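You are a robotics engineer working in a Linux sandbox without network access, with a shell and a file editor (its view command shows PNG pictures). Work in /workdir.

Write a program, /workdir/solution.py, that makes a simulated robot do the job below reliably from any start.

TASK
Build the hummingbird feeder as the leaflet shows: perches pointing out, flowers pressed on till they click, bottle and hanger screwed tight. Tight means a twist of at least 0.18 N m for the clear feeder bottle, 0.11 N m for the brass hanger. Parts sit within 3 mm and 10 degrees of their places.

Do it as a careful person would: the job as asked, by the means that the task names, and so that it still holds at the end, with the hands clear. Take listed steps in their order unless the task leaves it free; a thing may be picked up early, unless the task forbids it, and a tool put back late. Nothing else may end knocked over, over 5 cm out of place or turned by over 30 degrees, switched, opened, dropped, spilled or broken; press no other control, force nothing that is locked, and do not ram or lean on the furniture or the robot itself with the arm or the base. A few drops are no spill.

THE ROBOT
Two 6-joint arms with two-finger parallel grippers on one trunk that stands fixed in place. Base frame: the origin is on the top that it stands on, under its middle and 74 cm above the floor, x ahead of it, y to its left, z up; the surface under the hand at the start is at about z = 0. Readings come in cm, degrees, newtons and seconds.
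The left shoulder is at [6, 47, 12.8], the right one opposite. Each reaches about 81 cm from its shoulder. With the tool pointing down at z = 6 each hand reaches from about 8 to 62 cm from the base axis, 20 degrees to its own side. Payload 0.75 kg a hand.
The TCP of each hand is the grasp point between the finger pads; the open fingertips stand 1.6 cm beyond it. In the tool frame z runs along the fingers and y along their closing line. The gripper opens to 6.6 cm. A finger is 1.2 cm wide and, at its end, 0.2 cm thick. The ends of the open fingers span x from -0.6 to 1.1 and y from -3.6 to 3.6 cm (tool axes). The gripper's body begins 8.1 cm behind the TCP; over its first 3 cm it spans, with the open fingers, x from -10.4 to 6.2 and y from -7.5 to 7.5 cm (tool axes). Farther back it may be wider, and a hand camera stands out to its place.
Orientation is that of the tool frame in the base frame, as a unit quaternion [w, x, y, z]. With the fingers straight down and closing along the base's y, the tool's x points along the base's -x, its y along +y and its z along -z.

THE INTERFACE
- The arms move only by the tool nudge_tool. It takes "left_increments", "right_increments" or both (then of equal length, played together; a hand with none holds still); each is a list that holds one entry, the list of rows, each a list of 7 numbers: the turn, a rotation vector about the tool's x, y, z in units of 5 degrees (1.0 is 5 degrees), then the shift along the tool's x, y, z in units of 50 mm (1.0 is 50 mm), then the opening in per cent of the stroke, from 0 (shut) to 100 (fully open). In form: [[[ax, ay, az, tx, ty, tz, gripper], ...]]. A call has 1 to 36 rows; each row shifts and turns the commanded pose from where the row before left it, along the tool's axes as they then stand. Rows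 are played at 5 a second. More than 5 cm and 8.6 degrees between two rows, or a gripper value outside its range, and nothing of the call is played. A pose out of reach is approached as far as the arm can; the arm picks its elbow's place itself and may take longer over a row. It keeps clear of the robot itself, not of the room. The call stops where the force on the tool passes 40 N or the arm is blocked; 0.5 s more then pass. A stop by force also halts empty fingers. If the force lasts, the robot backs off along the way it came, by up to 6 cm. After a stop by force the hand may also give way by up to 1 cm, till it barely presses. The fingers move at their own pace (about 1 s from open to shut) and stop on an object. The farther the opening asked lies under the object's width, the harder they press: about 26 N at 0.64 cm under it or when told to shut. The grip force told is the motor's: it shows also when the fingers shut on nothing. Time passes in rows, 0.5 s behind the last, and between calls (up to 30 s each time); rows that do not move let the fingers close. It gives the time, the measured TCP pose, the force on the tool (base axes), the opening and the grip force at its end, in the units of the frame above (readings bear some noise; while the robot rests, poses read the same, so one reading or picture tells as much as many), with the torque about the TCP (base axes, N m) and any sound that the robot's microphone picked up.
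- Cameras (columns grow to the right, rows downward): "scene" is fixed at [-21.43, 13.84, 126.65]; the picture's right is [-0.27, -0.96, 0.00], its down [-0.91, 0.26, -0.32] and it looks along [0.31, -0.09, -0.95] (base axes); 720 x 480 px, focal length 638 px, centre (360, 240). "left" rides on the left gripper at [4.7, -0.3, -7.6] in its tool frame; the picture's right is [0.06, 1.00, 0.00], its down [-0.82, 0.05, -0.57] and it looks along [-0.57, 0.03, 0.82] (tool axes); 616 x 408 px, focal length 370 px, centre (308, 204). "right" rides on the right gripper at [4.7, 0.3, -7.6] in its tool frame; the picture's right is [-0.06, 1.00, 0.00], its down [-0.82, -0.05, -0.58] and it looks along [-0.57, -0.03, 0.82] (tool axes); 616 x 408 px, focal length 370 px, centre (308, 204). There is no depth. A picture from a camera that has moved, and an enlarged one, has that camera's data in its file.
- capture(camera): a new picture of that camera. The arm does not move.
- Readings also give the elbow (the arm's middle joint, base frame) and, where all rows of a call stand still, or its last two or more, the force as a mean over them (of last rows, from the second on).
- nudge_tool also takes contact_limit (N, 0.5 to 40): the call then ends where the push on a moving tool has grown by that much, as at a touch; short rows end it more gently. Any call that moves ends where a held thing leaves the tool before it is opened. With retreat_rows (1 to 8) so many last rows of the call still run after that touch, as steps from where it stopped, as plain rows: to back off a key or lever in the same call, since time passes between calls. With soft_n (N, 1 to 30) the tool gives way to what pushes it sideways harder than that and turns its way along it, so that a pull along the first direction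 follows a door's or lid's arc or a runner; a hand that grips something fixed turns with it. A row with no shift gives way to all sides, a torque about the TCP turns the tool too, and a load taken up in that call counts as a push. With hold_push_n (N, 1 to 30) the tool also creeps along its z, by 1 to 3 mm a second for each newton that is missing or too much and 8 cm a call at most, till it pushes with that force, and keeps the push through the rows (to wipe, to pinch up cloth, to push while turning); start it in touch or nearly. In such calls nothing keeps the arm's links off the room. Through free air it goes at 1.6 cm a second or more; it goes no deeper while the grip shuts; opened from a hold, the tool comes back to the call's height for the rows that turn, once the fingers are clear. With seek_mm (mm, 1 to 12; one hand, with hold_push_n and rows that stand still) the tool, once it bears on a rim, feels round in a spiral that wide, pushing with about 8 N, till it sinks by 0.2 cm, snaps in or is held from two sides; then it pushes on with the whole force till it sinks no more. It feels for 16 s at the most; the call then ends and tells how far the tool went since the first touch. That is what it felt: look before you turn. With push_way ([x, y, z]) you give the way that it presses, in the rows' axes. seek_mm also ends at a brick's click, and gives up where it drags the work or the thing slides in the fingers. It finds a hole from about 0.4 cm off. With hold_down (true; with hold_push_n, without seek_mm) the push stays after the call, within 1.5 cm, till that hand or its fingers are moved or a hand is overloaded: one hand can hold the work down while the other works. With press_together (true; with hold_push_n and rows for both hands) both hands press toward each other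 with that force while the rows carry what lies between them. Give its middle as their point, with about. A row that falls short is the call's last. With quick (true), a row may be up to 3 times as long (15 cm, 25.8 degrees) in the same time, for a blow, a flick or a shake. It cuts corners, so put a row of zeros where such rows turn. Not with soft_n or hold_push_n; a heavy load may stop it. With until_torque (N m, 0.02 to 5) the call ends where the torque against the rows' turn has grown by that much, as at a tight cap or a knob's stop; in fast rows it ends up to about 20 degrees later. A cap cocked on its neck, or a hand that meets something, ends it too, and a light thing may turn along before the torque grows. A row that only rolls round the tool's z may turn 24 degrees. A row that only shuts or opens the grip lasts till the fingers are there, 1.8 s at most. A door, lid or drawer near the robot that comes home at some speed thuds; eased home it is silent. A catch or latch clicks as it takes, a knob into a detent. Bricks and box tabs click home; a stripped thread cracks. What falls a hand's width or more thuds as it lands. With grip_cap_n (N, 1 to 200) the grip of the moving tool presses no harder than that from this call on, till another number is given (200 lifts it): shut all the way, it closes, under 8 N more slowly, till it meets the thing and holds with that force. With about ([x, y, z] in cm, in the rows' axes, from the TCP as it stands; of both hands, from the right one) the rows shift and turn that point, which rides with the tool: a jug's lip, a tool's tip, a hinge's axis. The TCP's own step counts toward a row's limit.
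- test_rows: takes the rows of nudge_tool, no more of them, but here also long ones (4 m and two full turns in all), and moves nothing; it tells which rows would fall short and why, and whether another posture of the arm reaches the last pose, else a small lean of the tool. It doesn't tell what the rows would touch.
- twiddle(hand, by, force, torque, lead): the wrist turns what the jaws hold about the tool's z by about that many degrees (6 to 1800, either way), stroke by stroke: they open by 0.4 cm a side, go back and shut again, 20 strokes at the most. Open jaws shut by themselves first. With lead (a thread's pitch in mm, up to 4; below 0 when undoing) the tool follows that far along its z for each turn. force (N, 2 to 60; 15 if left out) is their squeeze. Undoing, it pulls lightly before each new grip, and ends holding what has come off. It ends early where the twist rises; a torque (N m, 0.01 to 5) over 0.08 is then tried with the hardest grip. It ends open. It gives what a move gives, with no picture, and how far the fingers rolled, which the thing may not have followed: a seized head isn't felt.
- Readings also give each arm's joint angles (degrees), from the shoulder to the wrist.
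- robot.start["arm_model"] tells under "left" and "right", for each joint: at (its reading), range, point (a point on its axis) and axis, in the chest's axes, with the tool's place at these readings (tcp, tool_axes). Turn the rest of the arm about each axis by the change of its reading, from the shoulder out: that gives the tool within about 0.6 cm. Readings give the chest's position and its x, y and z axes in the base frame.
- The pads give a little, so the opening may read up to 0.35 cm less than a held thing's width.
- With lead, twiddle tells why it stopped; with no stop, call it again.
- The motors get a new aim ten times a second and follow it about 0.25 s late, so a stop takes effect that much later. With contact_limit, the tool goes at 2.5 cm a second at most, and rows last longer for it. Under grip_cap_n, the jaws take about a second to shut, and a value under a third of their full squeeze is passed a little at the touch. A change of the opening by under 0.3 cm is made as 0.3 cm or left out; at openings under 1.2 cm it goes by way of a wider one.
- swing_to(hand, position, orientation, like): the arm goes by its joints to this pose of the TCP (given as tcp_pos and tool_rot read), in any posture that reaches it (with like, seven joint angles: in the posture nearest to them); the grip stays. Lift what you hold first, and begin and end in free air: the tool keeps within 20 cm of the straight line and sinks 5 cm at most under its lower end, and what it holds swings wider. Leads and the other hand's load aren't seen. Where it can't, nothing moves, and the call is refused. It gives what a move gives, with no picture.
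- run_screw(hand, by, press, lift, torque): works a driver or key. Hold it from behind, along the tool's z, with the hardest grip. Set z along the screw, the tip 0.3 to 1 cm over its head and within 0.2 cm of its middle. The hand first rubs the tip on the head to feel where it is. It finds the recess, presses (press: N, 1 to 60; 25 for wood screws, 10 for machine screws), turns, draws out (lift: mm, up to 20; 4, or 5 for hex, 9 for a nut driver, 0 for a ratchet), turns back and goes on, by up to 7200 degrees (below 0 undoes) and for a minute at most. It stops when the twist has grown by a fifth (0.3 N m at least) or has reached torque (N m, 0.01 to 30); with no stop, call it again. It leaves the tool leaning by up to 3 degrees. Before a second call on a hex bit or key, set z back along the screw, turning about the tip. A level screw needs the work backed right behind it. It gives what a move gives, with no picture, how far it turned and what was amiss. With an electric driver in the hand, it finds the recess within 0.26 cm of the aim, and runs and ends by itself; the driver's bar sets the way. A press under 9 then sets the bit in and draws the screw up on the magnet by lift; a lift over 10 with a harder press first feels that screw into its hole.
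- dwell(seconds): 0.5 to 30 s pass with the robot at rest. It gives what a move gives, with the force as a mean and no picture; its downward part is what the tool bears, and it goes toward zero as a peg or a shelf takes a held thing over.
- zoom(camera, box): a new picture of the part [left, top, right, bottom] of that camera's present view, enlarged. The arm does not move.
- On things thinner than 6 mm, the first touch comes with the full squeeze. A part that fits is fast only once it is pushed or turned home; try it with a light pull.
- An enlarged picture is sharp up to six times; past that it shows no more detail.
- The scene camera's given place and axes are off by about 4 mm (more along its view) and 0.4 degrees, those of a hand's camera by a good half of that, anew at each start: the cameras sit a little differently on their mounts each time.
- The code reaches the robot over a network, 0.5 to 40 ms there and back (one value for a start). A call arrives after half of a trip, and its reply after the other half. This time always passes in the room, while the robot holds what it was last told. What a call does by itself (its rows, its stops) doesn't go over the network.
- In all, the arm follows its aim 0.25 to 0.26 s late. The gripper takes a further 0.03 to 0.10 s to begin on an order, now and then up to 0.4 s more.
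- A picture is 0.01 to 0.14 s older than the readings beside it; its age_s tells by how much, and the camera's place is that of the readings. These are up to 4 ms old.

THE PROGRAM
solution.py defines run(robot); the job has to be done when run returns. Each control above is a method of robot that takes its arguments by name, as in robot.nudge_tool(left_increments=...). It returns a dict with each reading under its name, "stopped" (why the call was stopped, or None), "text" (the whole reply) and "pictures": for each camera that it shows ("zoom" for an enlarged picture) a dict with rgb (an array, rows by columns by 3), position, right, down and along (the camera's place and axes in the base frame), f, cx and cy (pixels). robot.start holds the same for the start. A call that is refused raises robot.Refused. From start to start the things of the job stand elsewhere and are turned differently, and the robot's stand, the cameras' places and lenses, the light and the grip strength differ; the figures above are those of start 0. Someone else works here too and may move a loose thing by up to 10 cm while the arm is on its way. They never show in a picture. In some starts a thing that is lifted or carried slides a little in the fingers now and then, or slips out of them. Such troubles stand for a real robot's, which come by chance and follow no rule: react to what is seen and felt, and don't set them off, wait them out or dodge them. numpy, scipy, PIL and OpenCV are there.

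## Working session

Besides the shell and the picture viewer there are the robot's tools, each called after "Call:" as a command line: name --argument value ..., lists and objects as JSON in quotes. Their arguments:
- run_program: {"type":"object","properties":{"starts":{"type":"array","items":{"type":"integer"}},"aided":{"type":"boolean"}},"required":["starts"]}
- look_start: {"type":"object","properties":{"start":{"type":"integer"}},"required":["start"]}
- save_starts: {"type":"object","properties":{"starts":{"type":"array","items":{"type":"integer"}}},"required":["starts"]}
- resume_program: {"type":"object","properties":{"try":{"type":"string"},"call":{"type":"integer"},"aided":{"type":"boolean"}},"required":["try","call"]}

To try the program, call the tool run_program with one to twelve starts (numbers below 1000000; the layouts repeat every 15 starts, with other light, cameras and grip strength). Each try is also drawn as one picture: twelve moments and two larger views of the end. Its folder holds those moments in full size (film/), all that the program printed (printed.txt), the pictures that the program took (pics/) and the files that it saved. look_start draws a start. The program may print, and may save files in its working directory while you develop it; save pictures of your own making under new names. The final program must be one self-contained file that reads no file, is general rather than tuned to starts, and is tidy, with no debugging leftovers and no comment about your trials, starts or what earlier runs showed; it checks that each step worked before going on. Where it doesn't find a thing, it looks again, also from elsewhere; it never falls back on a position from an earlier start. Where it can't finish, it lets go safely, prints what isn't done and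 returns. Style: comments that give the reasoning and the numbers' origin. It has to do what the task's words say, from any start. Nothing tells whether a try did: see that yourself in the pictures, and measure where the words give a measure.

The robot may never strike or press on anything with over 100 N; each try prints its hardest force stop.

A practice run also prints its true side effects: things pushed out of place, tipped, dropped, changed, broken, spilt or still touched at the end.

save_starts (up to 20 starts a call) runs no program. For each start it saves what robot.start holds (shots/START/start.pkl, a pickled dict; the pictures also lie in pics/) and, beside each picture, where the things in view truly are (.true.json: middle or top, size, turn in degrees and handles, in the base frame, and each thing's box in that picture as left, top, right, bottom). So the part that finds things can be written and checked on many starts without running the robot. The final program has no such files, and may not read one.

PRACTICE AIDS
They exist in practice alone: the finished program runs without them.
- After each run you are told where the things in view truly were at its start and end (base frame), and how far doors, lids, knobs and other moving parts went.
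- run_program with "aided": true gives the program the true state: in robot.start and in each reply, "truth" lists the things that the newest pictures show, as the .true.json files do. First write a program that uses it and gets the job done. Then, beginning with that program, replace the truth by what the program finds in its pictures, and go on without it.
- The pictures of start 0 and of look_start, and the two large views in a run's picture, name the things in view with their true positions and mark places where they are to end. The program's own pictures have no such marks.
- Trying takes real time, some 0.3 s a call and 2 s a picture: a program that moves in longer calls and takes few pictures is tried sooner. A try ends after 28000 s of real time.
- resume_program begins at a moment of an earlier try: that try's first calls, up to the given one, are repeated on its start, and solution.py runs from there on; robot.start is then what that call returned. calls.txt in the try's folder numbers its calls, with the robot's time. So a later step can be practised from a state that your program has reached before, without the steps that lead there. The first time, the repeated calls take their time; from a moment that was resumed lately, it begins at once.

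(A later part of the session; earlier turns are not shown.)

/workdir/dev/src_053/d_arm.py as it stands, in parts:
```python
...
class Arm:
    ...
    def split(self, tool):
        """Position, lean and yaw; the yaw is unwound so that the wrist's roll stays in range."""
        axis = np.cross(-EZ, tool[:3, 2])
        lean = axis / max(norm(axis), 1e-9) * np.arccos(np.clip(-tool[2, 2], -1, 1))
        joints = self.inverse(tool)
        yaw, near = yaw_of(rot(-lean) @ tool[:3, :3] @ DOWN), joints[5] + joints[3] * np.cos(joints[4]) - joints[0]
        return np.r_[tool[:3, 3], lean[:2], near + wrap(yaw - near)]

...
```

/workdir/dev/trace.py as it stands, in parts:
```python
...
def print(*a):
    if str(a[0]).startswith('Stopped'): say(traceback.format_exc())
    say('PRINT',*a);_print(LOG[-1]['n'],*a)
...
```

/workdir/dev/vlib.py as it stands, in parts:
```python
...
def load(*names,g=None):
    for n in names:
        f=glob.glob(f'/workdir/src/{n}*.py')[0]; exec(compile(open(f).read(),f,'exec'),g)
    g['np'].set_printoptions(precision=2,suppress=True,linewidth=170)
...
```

Call:
run_program --starts '[166,167,168,169,170,171,172,173,174,175,176,177]'

```text
start 166: the program ran to its end; ended at 970 s after 618 calls; force stops 0; side effects: none; picture: runs/053_start166/film.png
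truly, at the start (base frame, cm): feeder base middle [17.4, 4.5, 2.0], turned -60.0 degrees; green perch middle [16.7, 22.0, 0.8], turned -88.0 degrees; green perch middle [18.1, 29.4, 0.8], turned -83.0 degrees; green perch middle [10.8, 31.7, 0.8], turned -89.0 degrees; green perch middle [32.6, 16.9, 0.8], turned -71.0 degrees; green perch middle [33.7, 25.4, 0.8], turned -117.0 degrees; black gasket middle [-0.2, -15.4, 2.0], turned -108.0 degrees; red ant guard cup middle [22.5, -24.5, 1.0], turned -104.0 degrees; yellow flower middle [-1.3, 21.5, 0.8], turned -71.0 degrees; yellow flower middle [3.4, 24.3, 0.8], turned -89.0 degrees; yellow flower middle [2.0, 30.3, 0.8], turned -81.0 degrees; yellow flower middle [3.0, 14.4, 0.8], turned -91.0 degrees; yellow flower middle [9.9, 22.9, 0.8], turned -88.0 degrees; clear feeder bottle middle [30.0, -15.7, 7.1], turned -67.0 degrees; brass hanger middle [4.0, -29.2, 2.1], turned -55.0 degrees; leaflet middle [48.8, -11.6, 13.3], turned -92.0 degrees
truly, at the end (base frame, cm): feeder base middle [21.2, -4.1, 2.0], turned -171.0 degrees; green perch middle [27.5, -10.7, 1.6], turned -45.0 degrees; green perch middle [17.5, -12.4, 1.6], turned -117.0 degrees; green perch middle [19.9, 3.9, 1.6], turned 99.0 degrees; green perch middle [29.0, -0.6, 1.6], turned 27.0 degrees; green perch middle [12.7, -3.3, 1.6], turned 171.0 degrees; red ant guard cup middle [21.3, -4.7, 14.8], turned -101.0 degrees; yellow flower middle [24.6, -7.9, 3.0], turned -27.0 degrees; yellow flower middle [20.6, -0.1, 3.0], turned 117.0 degrees; yellow flower middle [19.2, -8.7, 3.0], turned -171.0 degrees; yellow flower middle [25.4, -2.5, 3.0], turned -171.0 degrees; yellow flower middle [16.7, -3.9, 3.0], turned -170.0 degrees; clear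 feeder bottle middle [21.3, -4.6, 9.7], turned -102.0 degrees; brass hanger middle [21.3, -4.6, 17.9], turned -129.0 degrees
Trouble: the fingers missed the perch.
The feeder is built.

start 167: the program ran to its end; ended at 985 s after 638 calls; force stops 0; side effects: none; picture: runs/053_start167/film.png
truly, at the start (base frame, cm): feeder base middle [20.1, 4.9, 2.0], turned -105.0 degrees; green perch middle [18.6, 21.5, 0.8], turned -102.0 degrees; green perch middle [10.0, 33.8, 0.8], turned -109.0 degrees; green perch middle [31.1, 36.9, 0.8], turned -79.0 degrees; green perch middle [27.3, 20.1, 0.8], turned -49.0 degrees; green perch middle [18.6, 34.7, 0.8], turned -118.0 degrees; black gasket middle [4.0, -11.8, 2.0], turned -103.0 degrees; red ant guard cup middle [1.8, -23.4, 1.0], turned -57.0 degrees; yellow flower middle [-1.5, 13.6, 0.8], turned -98.0 degrees; yellow flower middle [2.8, 18.5, 0.8], turned -89.0 degrees; yellow flower middle [4.3, 33.4, 0.8], turned -80.0 degrees; yellow flower middle [9.4, 19.8, 0.8], turned -66.0 degrees; yellow flower middle [13.4, 27.7, 0.8], turned -77.0 degrees; clear feeder bottle middle [24.1, -18.1, 7.1], turned -91.0 degrees; brass hanger middle [-1.4, -30.6, 2.1], turned -80.0 degrees
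truly, at the end (base frame, cm): feeder base middle [18.8, -3.1, 2.0], turned -119.0 degrees; green perch middle [20.9, 5.1, 1.6], turned 79.0 degrees; green perch middle [22.9, -11.2, 1.6], turned -65.0 degrees; green perch middle [27.8, -2.3, 1.6], turned 7.0 degrees; green perch middle [11.7, 0.9, 1.6], turned 151.0 degrees; green perch middle [12.9, -9.3, 1.6], turned -137.0 degrees; black gasket middle [19.2, -3.3, 2.4], turned -129.0 degrees; red ant guard cup middle [19.3, -3.4, 14.8], turned -79.0 degrees; yellow flower middle [15.8, -6.5, 3.0], turned -120.0 degrees; yellow flower middle [15.2, -1.1, 3.0], turned 170.0 degrees; yellow flower middle [21.1, -7.6, 3.0], turned 23.0 degrees; yellow flower middle [20.1, 1.1, 3.0], turned 24.0 degrees; yellow flower middle [23.8, -2.8, 3.0], turned 25.0 degrees; clear feeder bottle middle [19.2, -3.4, 9.7], turned -89.0 degrees; brass hanger middle [19.2, -3.4, 17.9], turned -1.0 degrees
Trouble: the fingers missed the perch.
Trouble: the hanger has slid in the fingers.
The feeder is built.

start 168: the program ran to its end; ended at 979 s after 654 calls; force stops 0; side effects: none; picture: runs/053_start168/film.png
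truly, at the start (base frame, cm): feeder base middle [17.4, 5.7, 2.0], turned -114.0 degrees; green perch middle [21.0, 21.4, 0.8], turned -98.0 degrees; green perch middle [18.1, 29.5, 0.8], turned -88.0 degrees; green perch middle [25.4, 36.8, 0.8], turned -59.0 degrees; green perch middle [31.8, 21.6, 0.8], turned -95.0 degrees; green perch middle [30.2, 28.7, 0.8], turned -86.0 degrees; black gasket middle [3.3, -18.2, 2.0], turned -69.0 degrees; red ant guard cup middle [14.7, -30.7, 1.0], turned -95.0 degrees; yellow flower middle [3.2, 9.0, 0.8], turned -104.0 degrees; yellow flower middle [3.7, 19.7, 0.8], turned -94.0 degrees; yellow flower middle [-0.6, 24.9, 0.8], turned -67.0 degrees; yellow flower middle [11.4, 19.9, 0.8], turned -82.0 degrees; yellow flower middle [10.5, 28.7, 0.8], turned -116.0 degrees; clear feeder bottle middle [20.3, -20.0, 7.1], turned -68.0 degrees; brass hanger middle [6.8, -30.2, 2.1], turned -98.0 degrees; leaflet middle [51.5, -7.1, 13.3], turned -88.0 degrees
truly, at the end (base frame, cm): feeder base middle [19.1, -6.0, 2.0], turned -133.0 degrees; green perch middle [11.9, -10.6, 1.6], turned -151.0 degrees; green perch middle [23.1, 1.5, 1.6], turned 65.0 degrees; green perch middle [28.0, -7.4, 1.6], turned -7.0 degrees; green perch middle [21.1, -14.9, 1.6], turned -79.0 degrees; green perch middle [13.1, -0.5, 1.6], turned 137.0 degrees; red ant guard cup middle [19.4, -6.4, 14.8], turned 167.0 degrees; yellow flower middle [20.3, -10.9, 3.0], turned -133.0 degrees; yellow flower middle [24.0, -6.9, 3.0], turned 11.0 degrees; yellow flower middle [15.4, -8.6, 3.0], turned -131.0 degrees; yellow flower middle [16.1, -3.2, 3.0], turned 155.0 degrees; yellow flower middle [21.4, -2.2, 3.0], turned -62.0 degrees; clear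 feeder bottle middle [19.4, -6.4, 9.7], turned -108.0 degrees; brass hanger middle [19.4, -6.4, 17.9], turned 160.0 degrees
Trouble: the right arm was stopped: stopped in row 4 (right hand): the held thing left the tool; the commanded pose is now the measured one.
The feeder is built.

start 169: the program ran to its end; ended at 994 s after 687 calls; force stops 0; side effects: none; picture: runs/053_start169/film.png
truly, at the start (base frame, cm): feeder base middle [16.5, 5.2, 2.0], turned -75.0 degrees; green perch middle [16.7, 22.3, 0.8], turned -106.0 degrees; green perch middle [18.7, 29.7, 0.8], turned -82.0 degrees; green perch middle [12.1, 34.3, 0.8], turned -100.0 degrees; green perch middle [35.3, 20.6, 0.8], turned -104.0 degrees; green perch middle [30.1, 28.9, 0.8], turned -74.0 degrees; black gasket middle [2.8, -11.0, 2.0], turned -58.0 degrees; red ant guard cup middle [21.8, -25.3, 1.0], turned -100.0 degrees; yellow flower middle [-1.3, 11.0, 0.8], turned -66.0 degrees; yellow flower middle [0.6, 19.6, 0.8], turned -93.0 degrees; yellow flower middle [1.1, 25.9, 0.8], turned -105.0 degrees; yellow flower middle [7.4, 19.8, 0.8], turned -89.0 degrees; yellow flower middle [6.2, 25.3, 0.8], turned -94.0 degrees; clear feeder bottle middle [23.7, -13.6, 7.1], turned -102.0 degrees; brass hanger middle [6.5, -28.5, 2.1], turned -62.0 degrees; leaflet middle [47.7, -8.1, 13.3], turned -83.0 degrees
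truly, at the end (base frame, cm): feeder base middle [18.9, 0.9, 2.0], turned 75.0 degrees; green perch middle [12.9, 7.7, 1.6], turned 129.0 degrees; green perch middle [10.4, -2.1, 1.6], turned -159.0 degrees; green perch middle [26.8, -1.1, 1.6], turned -15.0 degrees; green perch middle [23.1, 8.3, 1.6], turned 57.0 degrees; green perch middle [19.0, -7.6, 1.6], turned -87.0 degrees; red ant guard cup middle [18.5, 1.0, 14.8], turned 171.0 degrees; yellow flower middle [15.5, 4.6, 3.0], turned -140.0 degrees; yellow flower middle [22.9, -0.1, 3.0], turned 3.0 degrees; yellow flower middle [18.7, -3.5, 3.0], turned -69.0 degrees; yellow flower middle [20.9, 4.9, 3.0], turned 77.0 degrees; yellow flower middle [14.1, -0.6, 3.0], turned -141.0 degrees; clear feeder bottle middle [18.4, 1.1, 9.7], turned 121.0 degrees; brass hanger middle [18.4, 1.1, 17.9], turned 79.0 degrees
The feeder is built.

start 170: the program ran to its end; ended at 1072 s after 722 calls; force stops 0; side effects: none; picture: runs/053_start170/film.png
truly, at the start (base frame, cm): feeder base middle [17.0, 5.4, 2.0], turned -76.0 degrees; green perch middle [18.8, 21.4, 0.8], turned -119.0 degrees; green perch middle [15.4, 31.2, 0.8], turned -93.0 degrees; green perch middle [21.0, 39.5, 0.8], turned -68.0 degrees; green perch middle [34.8, 21.6, 0.8], turned -116.0 degrees; green perch middle [27.7, 22.7, 0.8], turned -76.0 degrees; black gasket middle [3.1, -17.2, 2.0], turned -60.0 degrees; red ant guard cup middle [20.6, -30.3, 1.0], turned -63.0 degrees; yellow flower middle [2.4, 20.6, 0.8], turned -115.0 degrees; yellow flower middle [2.9, 27.2, 0.8], turned -93.0 degrees; yellow flower middle [4.8, 35.4, 0.8], turned -96.0 degrees; yellow flower middle [-1.0, 12.7,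 0.8], turned -75.0 degrees; yellow flower middle [10.4, 22.2, 0.8], turned -87.0 degrees; clear feeder bottle middle [19.4, -11.3, 7.1], turned -66.0 degrees; brass hanger middle [18.2, -18.8, 2.1], turned -75.0 degrees; leaflet middle [43.1, -7.1, 13.3], turned -91.0 degrees
truly, at the end (base frame, cm): feeder base middle [17.0, 1.4, 2.0], turned -32.0 degrees; green perch middle [8.9, 4.0, 1.6], turned 166.0 degrees; green perch middle [25.3, 5.0, 1.6], turned 22.0 degrees; green perch middle [22.7, -4.9, 1.6], turned -50.0 degrees; green perch middle [12.6, -5.5, 1.6], turned -122.0 degrees; green perch middle [16.7, 10.5, 1.6], turned 94.0 degrees; red ant guard cup middle [17.3, 1.9, 14.8], turned -120.0 degrees; yellow flower middle [20.2, -1.7, 3.0], turned -32.0 degrees; yellow flower middle [21.6, 3.5, 3.0], turned 40.0 degrees; yellow flower middle [12.8, 3.0, 3.0], turned 40.0 degrees; yellow flower middle [14.8, -2.0, 3.0], turned 39.0 degrees; yellow flower middle [17.0, 6.4, 3.0], turned 112.0 degrees; clear feeder bottle middle [17.3, 1.8, 9.7], turned -158.0 degrees; brass hanger middle [17.3, 1.8, 17.9], turned -101.0 degrees
Trouble: the flower is not seen in the fingers.
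Trouble: the hanger has slid in the fingers.
The feeder is built.

start 171: the program ran to its end; ended at 1063 s after 684 calls; force stops 0; side effects: none; picture: runs/053_start171/film.png
truly, at the start (base frame, cm): feeder base middle [16.7, 2.2, 2.0], turned -79.0 degrees; green perch middle [17.8, 19.6, 0.8], turned -118.0 degrees; green perch middle [12.6, 32.3, 0.8], turned -84.0 degrees; green perch middle [19.0, 42.2, 0.8], turned -72.0 degrees; green perch middle [27.7, 22.2, 0.8], turned -77.0 degrees; green perch middle [23.2, 33.8, 0.8], turned -92.0 degrees; black gasket middle [3.8, -15.9, 2.0], turned -64.0 degrees; red ant guard cup middle [10.1, -25.4, 1.0], turned -55.0 degrees; yellow flower middle [-1.2, 7.5, 0.8], turned -73.0 degrees; yellow flower middle [4.4, 20.1, 0.8], turned -71.0 degrees; yellow flower middle [-0.6, 32.3, 0.8], turned -71.0 degrees; yellow flower middle [0.5, 12.4, 0.8], turned -115.0 degrees; yellow flower middle [18.1, 25.6, 0.8], turned -95.0 degrees; clear feeder bottle middle [19.4, -15.4, 7.1], turned -104.0 degrees; brass hanger middle [-1.0, -28.5, 2.1], turned -93.0 degrees; leaflet middle [44.6, 5.6, 13.3], turned -92.0 degrees
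truly, at the end (base frame, cm): feeder base middle [18.7, 0.0, 2.0], turned 71.0 degrees; green perch middle [18.1, -8.4, 1.6], turned -91.0 degrees; green perch middle [23.4, 7.1, 1.6], turned 53.0 degrees; green perch middle [9.9, -2.3, 1.6], turned -163.0 degrees; green perch middle [13.2, 7.3, 1.6], turned 125.0 degrees; black gasket middle [18.1, 0.2, 2.4], turned -44.0 degrees; red ant guard cup middle [18.1, 0.2, 14.8], turned -128.0 degrees; yellow flower middle [13.8, -1.1, 3.0], turned 144.0 degrees; yellow flower middle [22.6, -1.3, 3.0], turned -1.0 degrees; yellow flower middle [18.1, -4.4, 3.0], turned -1.0 degrees; yellow flower middle [15.6, 4.0, 3.0], turned 70.0 degrees; yellow flower middle [21.0, 3.9, 3.0], turned 71.0 degrees; clear feeder bottle middle [18.2, 0.2, 9.7], turned 172.0 degrees; brass hanger middle [18.2, 0.2, 17.9], turned -177.0 degrees
Trouble: the right arm was stopped: stopped in row 4 (right hand): the held thing left the tool; the commanded pose is now the measured one.
The feeder is built.

start 172: the program ran to its end; ended at 1125 s after 712 calls; force stops 0; side effects: none; picture: runs/053_start172/film.png
truly, at the start (base frame, cm): feeder base middle [14.1, -0.4, 2.0], turned -87.0 degrees; green perch middle [15.9, 19.8, 0.8], turned -106.0 degrees; green perch middle [19.9, 29.9, 0.8], turned -54.0 degrees; green perch middle [26.7, 38.8, 0.8], turned -71.0 degrees; green perch middle [23.3, 21.2, 0.8], turned -68.0 degrees; green perch middle [32.7, 22.7, 0.8], turned -128.0 degrees; black gasket middle [2.0, -16.6, 2.0], turned -103.0 degrees; red ant guard cup middle [16.6, -28.0, 1.0], turned -95.0 degrees; yellow flower middle [5.7, 12.5, 0.8], turned -56.0 degrees; yellow flower middle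 [12.2, 13.8, 0.8], turned -65.0 degrees; yellow flower middle [-0.6, 29.7, 0.8], turned -78.0 degrees; yellow flower middle [-1.7, 17.2, 0.8], turned -120.0 degrees; yellow flower middle [5.2, 18.2, 0.8], turned -114.0 degrees; clear feeder bottle middle [14.4, -18.7, 7.1], turned -76.0 degrees; leaflet middle [40.0, -6.6, 13.3], turned -91.0 degrees
truly, at the end (base frame, cm): feeder base middle [16.7, -3.0, 2.0], turned -106.0 degrees; green perch middle [8.9, -0.8, 1.6], turned 164.0 degrees; green perch middle [17.0, 5.5, 1.6], turned 92.0 degrees; green perch middle [22.6, -10.0, 1.6], turned -52.0 degrees; green perch middle [25.4, -0.2, 1.6], turned 20.0 degrees; green perch middle [12.4, -10.4, 1.6], turned -124.0 degrees; red ant guard cup middle [17.3, -3.2, 14.8], turned -76.0 degrees; yellow flower middle [14.7, -7.0, 3.0], turned -34.0 degrees; yellow flower middle [17.1, 1.4, 3.0], turned 110.0 degrees; yellow flower middle [20.1, -6.8, 3.0], turned 38.0 degrees; yellow flower middle [21.6, -1.6, 3.0], turned 37.0 degrees; yellow flower middle [12.8, -1.9, 3.0], turned -177.0 degrees; clear feeder bottle middle [17.3, -3.2, 9.7], turned -96.0 degrees; brass hanger middle [17.3, -3.2, 17.9], turned -177.0 degrees
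Trouble: the fingers missed the perch.
The feeder is built.

start 173: the program ran to its end; ended at 920 s after 618 calls; force stops 0; side effects: none; picture: runs/053_start173/film.png
truly, at the start (base frame, cm): feeder base middle [15.5, -2.8, 2.0], turned 87.0 degrees; green perch middle [3.7, -12.3, 0.8], turned 93.0 degrees; green perch middle [11.2, -28.6, 0.8], turned 95.0 degrees; green perch middle [17.5, -38.0, 0.8], turned 105.0 degrees; green perch middle [6.8, -19.7, 0.8], turned 120.0 degrees; green perch middle [4.4, -32.5, 0.8], turned 98.0 degrees; black gasket middle [25.7, 15.6, 2.0], turned 100.0 degrees; red ant guard cup middle [20.9, 31.7, 1.0], turned 105.0 degrees; yellow flower middle [27.8, -15.4, 0.8], turned 81.0 degrees; yellow flower middle [31.4, -25.7, 0.8], turned 87.0 degrees; yellow flower middle [32.2, -20.2, 0.8], turned 95.0 degrees; yellow flower middle [17.7, -15.7, 0.8], turned 106.0 degrees; yellow flower middle [19.4, -24.4, 0.8], turned 105.0 degrees; clear feeder bottle middle [14.8, 18.3, 7.1], turned 86.0 degrees; brass hanger middle [27.4, 29.6, 2.1], turned 97.0 degrees; gasket rest middle [25.7, 15.6, 0.9], turned 100.0 degrees
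truly, at the end (base frame, cm): feeder base middle [18.7, 1.6, 2.0], turned 79.0 degrees; green perch middle [12.3, 8.0, 1.6], turned 133.0 degrees; green perch middle [10.3, -1.9, 1.6], turned -155.0 degrees; green perch middle [22.4, 9.2, 1.6], turned 61.0 degrees; green perch middle [19.2, -6.9, 1.6], turned -83.0 degrees; green perch middle [26.7, 0.0, 1.6], turned -11.0 degrees; red ant guard cup middle [18.2, 1.7, 14.8], turned 93.0 degrees; yellow flower middle [20.5, 5.7, 3.0], turned 6.0 degrees; yellow flower middle [14.0, -0.2, 3.0], turned -138.0 degrees; yellow flower middle [18.8, -2.9, 3.0], turned 7.0 degrees; yellow flower middle [15.1, 5.1, 3.0], turned -138.0 degrees; clear feeder bottle middle [18.2, 1.7, 9.7], turned 35.0 degrees; brass hanger middle [18.2, 1.7, 17.9], turned 154.0 degrees; gasket rest middle [25.7, 15.7, 0.9], turned 100.0 degrees
Trouble: the base is no longer where it was.
The feeder is built.

start 174: the program ran to its end; ended at 1030 s after 667 calls; force stops 0; side effects: none; picture: runs/053_start174/film.png
truly, at the start (base frame, cm): feeder base middle [16.7, 4.3, 2.0], turned -99.0 degrees; green perch middle [20.6, 18.1, 0.8], turned -123.0 degrees; green perch middle [12.9, 31.8, 0.8], turned -99.0 degrees; green perch middle [20.7, 30.7, 0.8], turned -84.0 degrees; green perch middle [27.9, 19.8, 0.8], turned -78.0 degrees; green perch middle [28.2, 32.5, 0.8], turned -98.0 degrees; black gasket middle [6.8, -16.3, 2.0], turned -58.0 degrees; red ant guard cup middle [26.9, -19.6, 1.0], turned -86.0 degrees; yellow flower middle [0.1, 14.0, 0.8], turned -116.0 degrees; yellow flower middle [4.7, 19.5, 0.8], turned -111.0 degrees; yellow flower middle [-2.6, 30.5, 0.8], turned -98.0 degrees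; yellow flower middle [12.4, 19.9, 0.8], turned -107.0 degrees; yellow flower middle [3.1, 24.7, 0.8], turned -101.0 degrees; clear feeder bottle middle [21.3, -11.4, 7.1], turned -96.0 degrees; brass hanger middle [-2.4, -18.6, 2.1], turned -103.0 degrees; leaflet middle [43.2, 14.6, 13.3], turned -94.0 degrees
truly, at the end (base frame, cm): feeder base middle [16.1, 0.3, 2.0], turned -95.0 degrees; green perch middle [23.2, -5.4, 1.6], turned -41.0 degrees; green perch middle [14.6, 8.7, 1.6], turned 103.0 degrees; green perch middle [24.0, 4.8, 1.6], turned 31.0 degrees; green perch middle [8.0, 1.0, 1.6], turned 175.0 degrees; green perch middle [13.3, -7.7, 1.6], turned -113.0 degrees; black gasket middle [16.7, 0.3, 2.4], turned 25.0 degrees; red ant guard cup middle [16.6, 0.2, 14.8], turned -26.0 degrees; yellow flower middle [14.9, -4.0, 3.0], turned -94.0 degrees; yellow flower middle [12.0, 0.6, 3.0], turned -166.0 degrees; yellow flower middle [20.1, -2.8, 3.0], turned -95.0 degrees; yellow flower middle [15.6, 4.8, 3.0], turned 49.0 degrees; yellow flower middle [20.6, 2.7, 3.0], turned 50.0 degrees; clear feeder bottle middle [16.6, 0.3, 9.7], turned -72.0 degrees; brass hanger middle [16.6, 0.3, 17.9], turned -164.0 degrees; leaflet middle [43.2, 14.6, 13.3], turned -94.0 degrees
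Trouble: the fingers missed the cup.
The feeder is built.

start 175: the program ran to its end; ended at 930 s after 636 calls; force stops 0; side effects: none; picture: runs/053_start175/film.png
truly, at the start (base frame, cm): feeder base middle [16.1, 7.1, 2.0], turned -98.0 degrees; green perch middle [18.3, 21.9, 0.8], turned -94.0 degrees; green perch middle [20.8, 28.5, 0.8], turned -74.0 degrees; green perch middle [22.5, 39.8, 0.8], turned -66.0 degrees; green perch middle [27.1, 20.7, 0.8], turned -79.0 degrees; green perch middle [38.5, 25.0, 0.8], turned -67.0 degrees; black gasket middle [9.1, -9.8, 2.0], turned -104.0 degrees; red ant guard cup middle [9.8, -21.6, 1.0], turned -87.0 degrees; yellow flower middle [-0.3, 9.9, 0.8], turned -69.0 degrees; yellow flower middle [3.6, 26.3, 0.8], turned -120.0 degrees; yellow flower middle [9.9, 34.5, 0.8], turned -115.0 degrees; yellow flower middle [4.0, 20.9, 0.8], turned -93.0 degrees; yellow flower middle [8.9, 24.6, 0.8], turned -83.0 degrees; clear feeder bottle middle [17.8, -19.3, 7.1], turned -103.0 degrees; leaflet middle [45.1, -7.8, 13.3], turned -103.0 degrees
truly, at the end (base frame, cm): feeder base middle [22.5, -1.6, 2.0], turned -146.0 degrees; green perch middle [22.5, -10.7, 1.6], turned -92.0 degrees; green perch middle [31.0, -5.0, 1.6], turned -20.0 degrees; green perch middle [18.0, 5.2, 1.6], turned 124.0 degrees; green perch middle [28.2, 4.8, 1.6], turned 52.0 degrees; green perch middle [14.5, -4.4, 1.6], turned -164.0 degrees; red ant guard cup middle [22.8, -2.0, 14.8], turned -108.0 degrees; yellow flower middle [25.7, 1.6, 3.0], turned -148.0 degrees; yellow flower middle [20.3, 1.8, 3.0], turned 142.0 degrees; yellow flower middle [22.6, -6.6, 3.0], turned 142.0 degrees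; yellow flower middle [18.4, -3.3, 3.0], turned -146.0 degrees; yellow flower middle [27.2, -3.6, 3.0], turned -2.0 degrees; clear feeder bottle middle [22.8, -2.0, 9.7], turned -101.0 degrees; brass hanger middle [22.8, -2.0, 17.9], turned 146.0 degrees
Trouble: the perch is not seen on its seat.
The feeder is built.

start 176: the program ran to its end; ended at 850 s after 567 calls; force stops 0; side effects: none; picture: runs/053_start176/film.png
truly, at the start (base frame, cm): feeder base middle [18.6, 0.6, 2.0], turned -75.0 degrees; green perch middle [15.9, 17.5, 0.8], turned -88.0 degrees; green perch middle [20.4, 23.9, 0.8], turned -87.0 degrees; green perch middle [17.4, 32.2, 0.8], turned -106.0 degrees; green perch middle [24.9, 15.2, 0.8], turned -103.0 degrees; green perch middle [29.8, 31.4, 0.8], turned -114.0 degrees; black gasket middle [6.6, -19.6, 2.0], turned -102.0 degrees; red ant guard cup middle [17.5, -17.7, 1.0], turned -122.0 degrees; yellow flower middle [-0.9, 12.4, 0.8], turned -70.0 degrees; yellow flower middle [2.2, 18.9, 0.8], turned -97.0 degrees; yellow flower middle [3.8, 31.9, 0.8], turned -119.0 degrees; yellow flower middle [8.4, 16.9, 0.8], turned -72.0 degrees; yellow flower middle [6.9, 23.3, 0.8], turned -111.0 degrees; clear feeder bottle middle [26.6, -14.8, 7.1], turned -114.0 degrees; brass hanger middle [-2.5, -29.4, 2.1], turned -107.0 degrees
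truly, at the end (base frame, cm): feeder base middle [17.4, -2.7, 2.0], turned -90.0 degrees; green perch middle [25.0, 2.4, 1.6], turned 36.0 degrees; green perch middle [15.3, 5.5, 1.6], turned 108.0 degrees; green perch middle [15.2, -10.9, 1.6], turned -108.0 degrees; green perch middle [25.0, -7.8, 1.6], turned -36.0 degrees; green perch middle [9.3, -2.6, 1.6], turned 180.0 degrees; black gasket middle [17.9, -2.6, 2.4], turned -97.0 degrees; red ant guard cup middle [17.9, -2.7, 14.8], turned -55.0 degrees; yellow flower middle [21.7, -5.4, 3.0], turned 125.0 degrees; yellow flower middle [16.5, 1.7, 3.0], turned 126.0 degrees; yellow flower middle [16.5, -7.1, 3.0], turned 53.0 degrees; yellow flower middle [21.7, 0.0, 3.0], turned 54.0 degrees; yellow flower middle [13.3, -2.7, 3.0], turned -162.0 degrees; clear feeder bottle middle [17.9, -2.7, 9.7], turned -115.0 degrees; brass hanger middle [17.9, -2.7, 17.9], turned -162.0 degrees
The feeder is built.

start 177: the program ran to its end; ended at 990 s after 670 calls; force stops 0; side effects: none; picture: runs/053_start177/film.png
truly, at the start (base frame, cm): feeder base middle [17.4, -0.3, 2.0], turned -87.0 degrees; green perch middle [18.2, 17.2, 0.8], turned -94.0 degrees; green perch middle [10.0, 28.6, 0.8], turned -113.0 degrees; green perch middle [29.0, 34.1, 0.8], turned -85.0 degrees; green perch middle [34.5, 14.7, 0.8], turned -90.0 degrees; green perch middle [41.0, 14.4, 0.8], turned -99.0 degrees; black gasket middle [1.2, -12.4, 2.0], turned -85.0 degrees; red ant guard cup middle [16.0, -33.6, 1.0], turned -101.0 degrees; yellow flower middle [-0.1, 16.1, 0.8], turned -67.0 degrees; yellow flower middle [3.1, 8.7, 0.8], turned -127.0 degrees; yellow flower middle [-1.3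, 22.9, 0.8], turned -72.0 degrees; yellow flower middle [8.5, 12.0, 0.8], turned -110.0 degrees; yellow flower middle [11.4, 22.5, 0.8], turned -102.0 degrees; clear feeder bottle middle [21.0, -13.9, 7.1], turned -99.0 degrees; brass hanger middle [14.1, -22.9, 2.1], turned -58.0 degrees; leaflet middle [46.3, -13.9, 13.3], turned -95.0 degrees
truly, at the end (base frame, cm): feeder base middle [16.8, 0.3, 2.0], turned -145.0 degrees; green perch middle [25.3, -2.9, 1.6], turned -19.0 degrees; green perch middle [22.3, 6.8, 1.6], turned 53.0 degrees; green perch middle [8.8, -2.6, 1.6], turned -163.0 degrees; green perch middle [12.1, 7.0, 1.6], turned 125.0 degrees; green perch middle [17.0, -8.8, 1.6], turned -91.0 degrees; red ant guard cup middle [17.0, -0.1, 14.8], turned 30.0 degrees; yellow flower middle [14.4, 3.6, 3.0], turned -144.0 degrees; yellow flower middle [17.0, -4.7, 3.0], turned -146.0 degrees; yellow flower middle [19.9, 3.6, 3.0], turned 72.0 degrees; yellow flower middle [12.7, -1.5, 3.0], turned -144.0 degrees; yellow flower middle [21.5, -1.6, 3.0], turned -1.0 degrees; clear feeder bottle middle [17.1, -0.1, 9.7], turned -155.0 degrees; brass hanger middle [17.1, -0.1, 17.9], turned 144.0 degrees; leaflet middle [46.3, -13.9, 13.3], turned -95.0 degrees
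The feeder is built.
```

View /workdir/runs/053_start171/film.png

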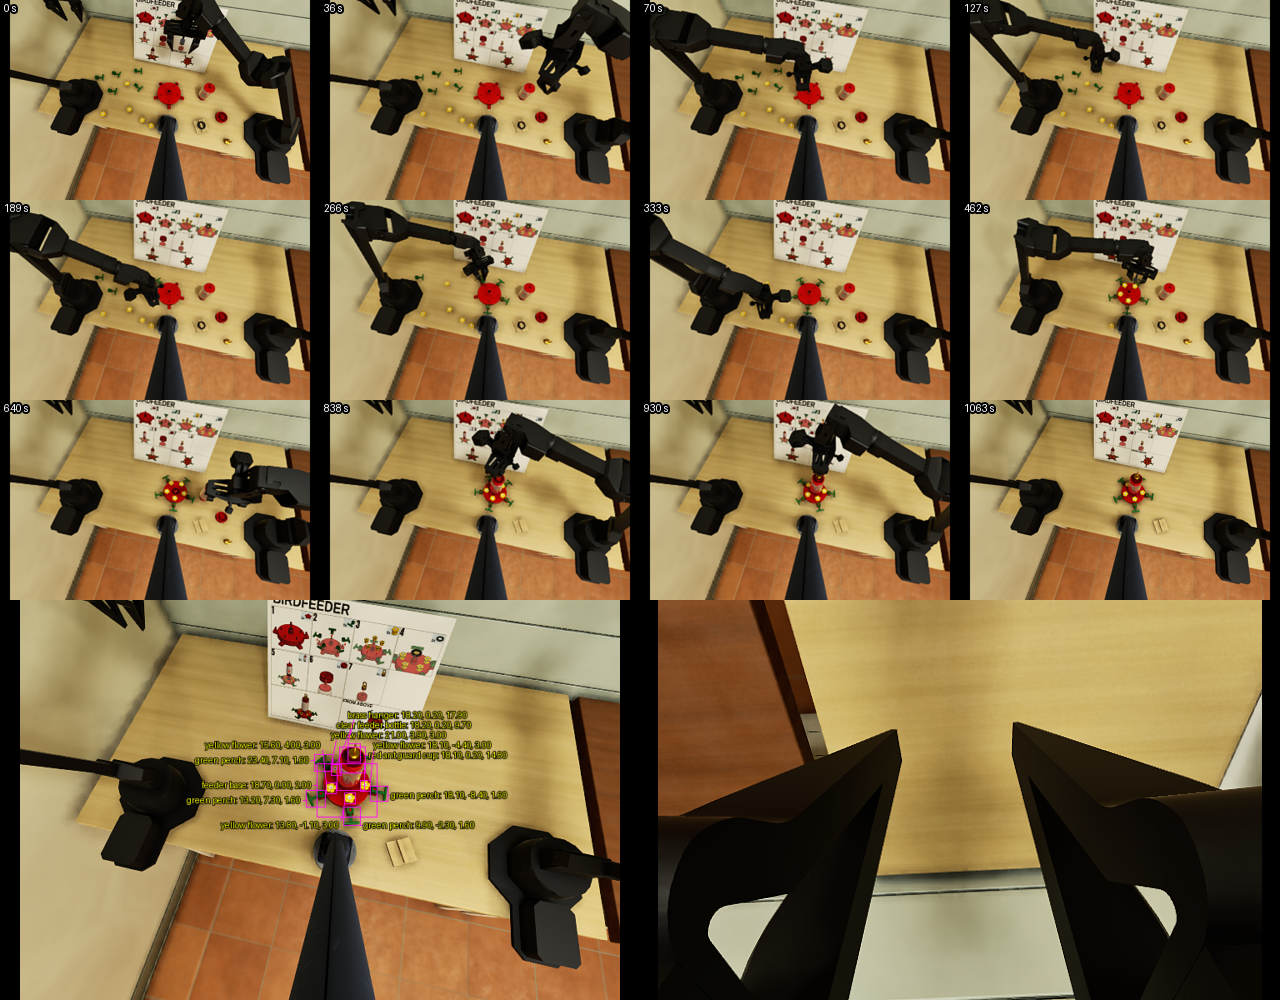

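View /workdir/runs/053_start173/film.png

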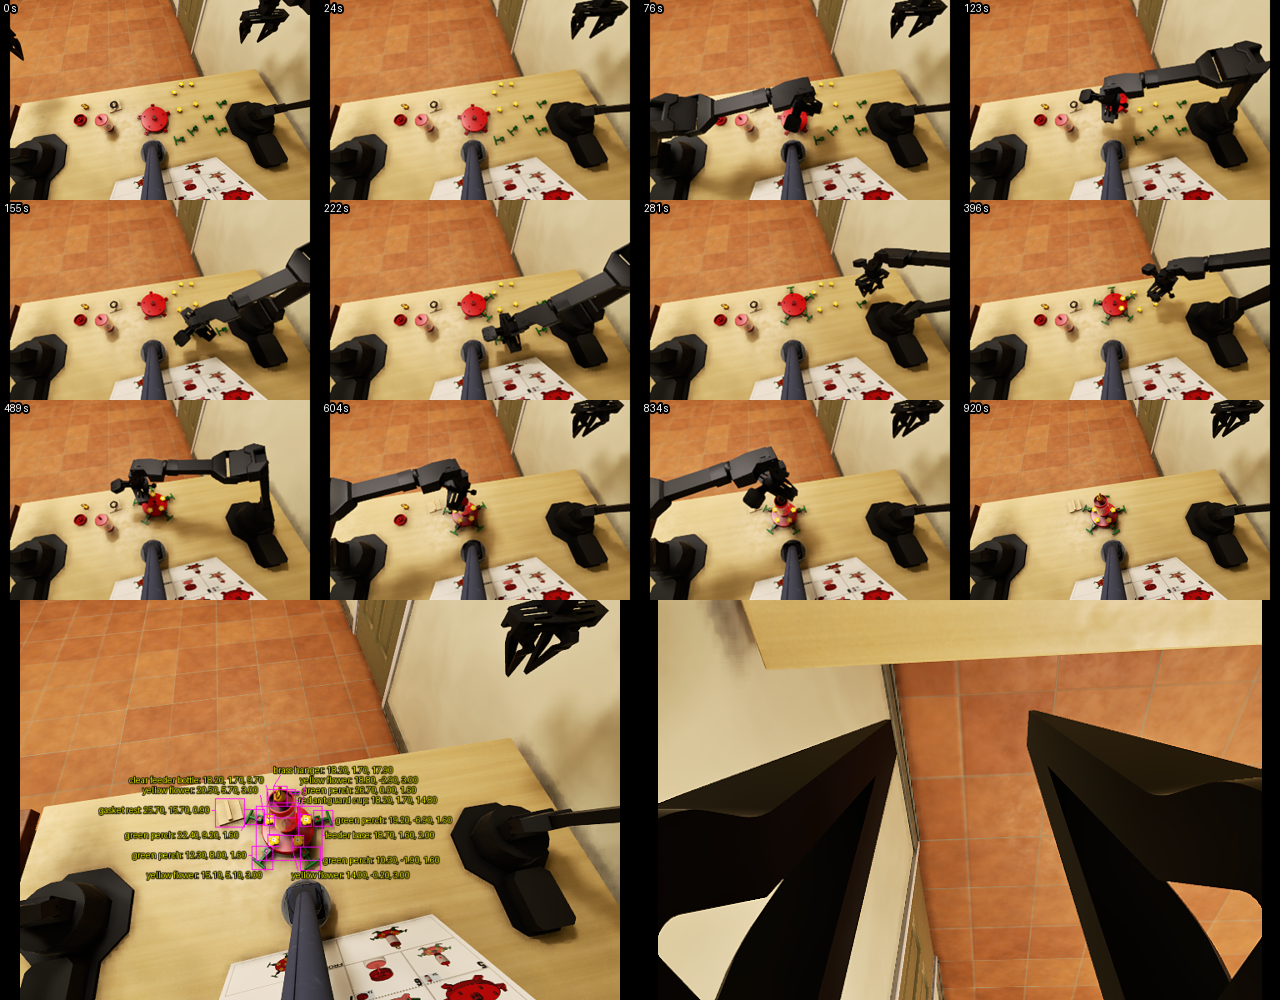

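```bash
cd /workdir; ls runs/053_start171 runs/053_start171/film; ls runs/053_start171/pics | wc -l; tail -12 runs/053_start171/calls.txt | cut -c1-260; grep -c "" runs/053_start171/calls.txt; grep -n "left the tool" runs/053_start1{68,71}/calls.txt | cut -c1-200
```

```text
runs/053_start171:
calls.txt
film
film.png
pics
printed.txt
solution.py

runs/053_start171/film:
00_0s.png
01_36s.png
02_70s.png
03_127s.png
04_189s.png
05_266s.png
06_333s.png
07_462s.png
08_640s.png
09_838s.png
10_930s.png
11_1063s.png
296
673 1047.8 s nudge_tool
674 1048.5 s nudge_tool
675 1049.2 s nudge_tool
676 1049.9 s nudge_tool
677 1050.6 s nudge_tool
678 1051.3 s nudge_tool
679 1052.0 s nudge_tool
680 1053.0 s nudge_tool
681 1054.3 s nudge_tool
682 1055.6 s nudge_tool
683 1055.6 s capture
684 1063.2 s nudge_tool
684
```

```bash
cd /workdir && ls runs/053_start171/pics | sed -n '1,4p' && python3 - <<'EOF'
import glob,cv2,numpy as np,json,re
def score(p):
    im=cv2.imread(p).astype(float)+2;b,g,r=np.moveaxis(im,-1,0)
    yel=((b/r<.22)&(g/r>.62)&(r>140)).astype(np.uint8);gre=((g/r>1.15)&(g/b>1.3)&(g>35)).astype(np.uint8)
    n=lambda m,a:(cv2.connectedComponentsWithStats(cv2.morphologyEx(m,cv2.MORPH_CLOSE,np.ones((5,5))))[2][1:,4]>a).sum()
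    return min(n(yel,150),5)+min(n(gre,120),5)
rows=[]
for s in (171,173):
    P=sorted(glob.glob(f'runs/053_start{s}/pics/*.png'));P=P[int(len(P)*.62):]
    best=sorted(P,key=lambda p:-score(p))[:8:3];print(best)
    rows.append(np.hstack([cv2.putText(cv2.resize(cv2.imread(p),(462,306)),f"{s} {p.split('/')[-1]}",(4,16),0,.5,(255,255,255),1) for p in best]))
cv2.imwrite('dev/m1.png',np.vstack(rows))
EOF
```

```text
000_left.json
000_left.png
000_right.json
000_right.png
['runs/053_start171/pics/434_right.png', 'runs/053_start171/pics/432_right.png', 'runs/053_start171/pics/582_right.png']
['runs/053_start173/pics/340_right.png', 'runs/053_start173/pics/325_right.png', 'runs/053_start173/pics/573_left.png']
```

View /workdir/dev/m1.png

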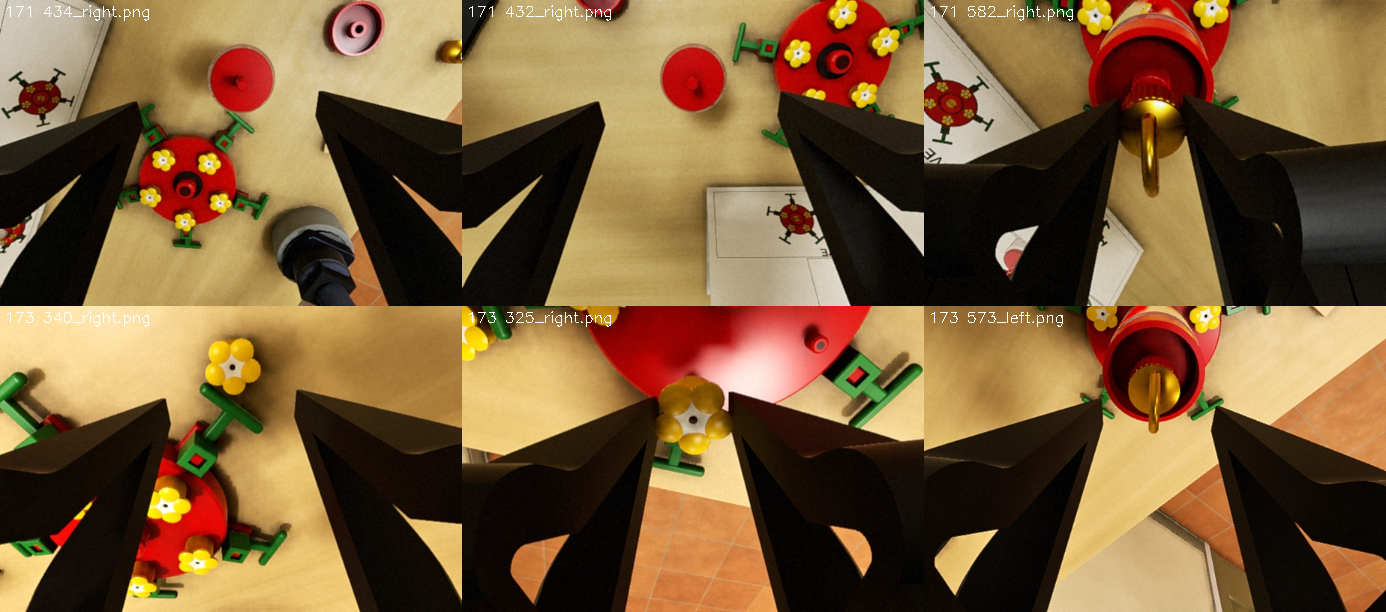

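```bash
cd /workdir && cmp solution.py runs/053_start177/solution.py && echo same; for s in 154 155 156 157 158 159 160 161 162 163 164 165; do grep -E "ADD|roll" runs/051_start$s/trace.txt | awk -v s=$s '/ADD/{k=$3} /roll/{n[k]++; t[k,n[k]]=$5} END{printf "%s bottle last %.2f | hanger last3 %.2f %.2f %.2f\n",s,t["bottle",n["bottle"]],t["hanger",n["hanger"]-2],t["hanger",n["hanger"]-1],t["hanger",n["hanger"]]}'; done; diff <(cat dev/src_051/*.py) <(cat src/*.py) | grep -c '^[<>]'
```

```text
same
154 bottle last 0.54 | hanger last3 0.07 0.10 0.26
155 bottle last 0.35 | hanger last3 -0.06 0.08 0.21
156 bottle last 0.37 | hanger last3 -0.02 0.12 0.24
157 bottle last 0.40 | hanger last3 0.15 0.19 0.27
158 bottle last 0.44 | hanger last3 0.05 0.17 0.21
159 bottle last 0.41 | hanger last3 0.19 0.18 0.23
160 bottle last 0.37 | hanger last3 0.11 0.18 0.22
161 bottle last 0.56 | hanger last3 0.14 0.19 0.27
162 bottle last 0.35 | hanger last3 0.15 0.20 0.28
163 bottle last 0.35 | hanger last3 0.10 0.20 0.19
164 bottle last 0.33 | hanger last3 0.10 0.19 0.23
165 bottle last 0.42 | hanger last3 0.03 0.18 0.20
15
```

```bash
cd /workdir && python3 - <<'EOF'
import glob,cv2,numpy as np,json
def tile(p): return cv2.putText(cv2.resize(cv2.imread(p),(308,204)),p[14:17]+' '+p.split('/')[-1][:-4],(4,14),0,.45,(255,255,255),1)
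def pics(s): return sorted(glob.glob(f'runs/053_start{s}/pics/*.png'))
num=lambda p:int(p.split('/')[-1][:3])
A=[p for p in pics(173) if 355<num(p)<400];A=A[::max(1,len(A)//8)][:8]
rows=[np.hstack([tile(p) for p in A[:4]]),np.hstack([tile(p) for p in A[4:8]])]
for s in (168,171):
    P=[p for p in pics(s) if num(p)>60];z=[json.load(open(p[:-3]+'json'))['position'][2] for p in P]
    i=next(i for i in range(len(P)-3) if min(z[i:i+4])>27 and num(P[i+3])-num(P[i])<11)
    rows.append(np.hstack([tile(P[k]) for k in (i-2,i-1,i+1,i+2)]))
cv2.imwrite('dev/m1.png',np.vstack(rows))
EOF
```

```text
(no output)
```

View /workdir/dev/m1.png

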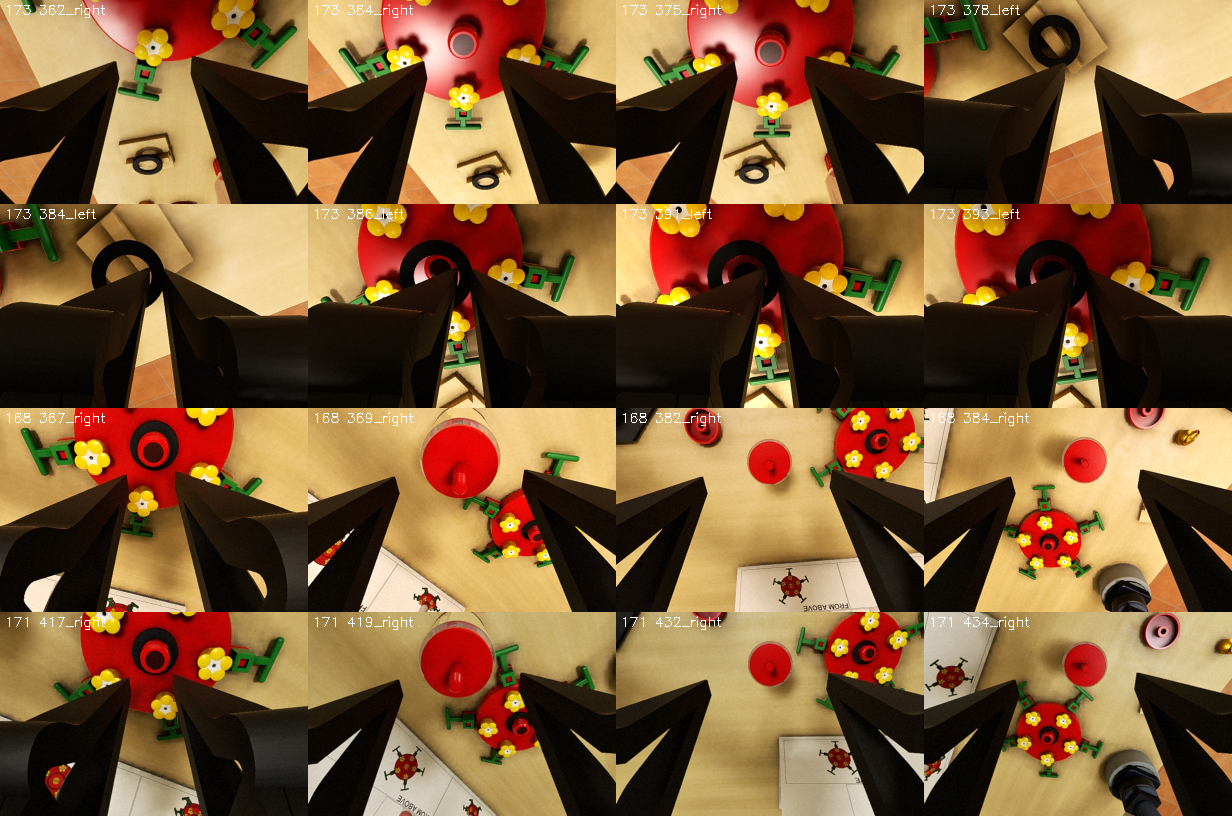

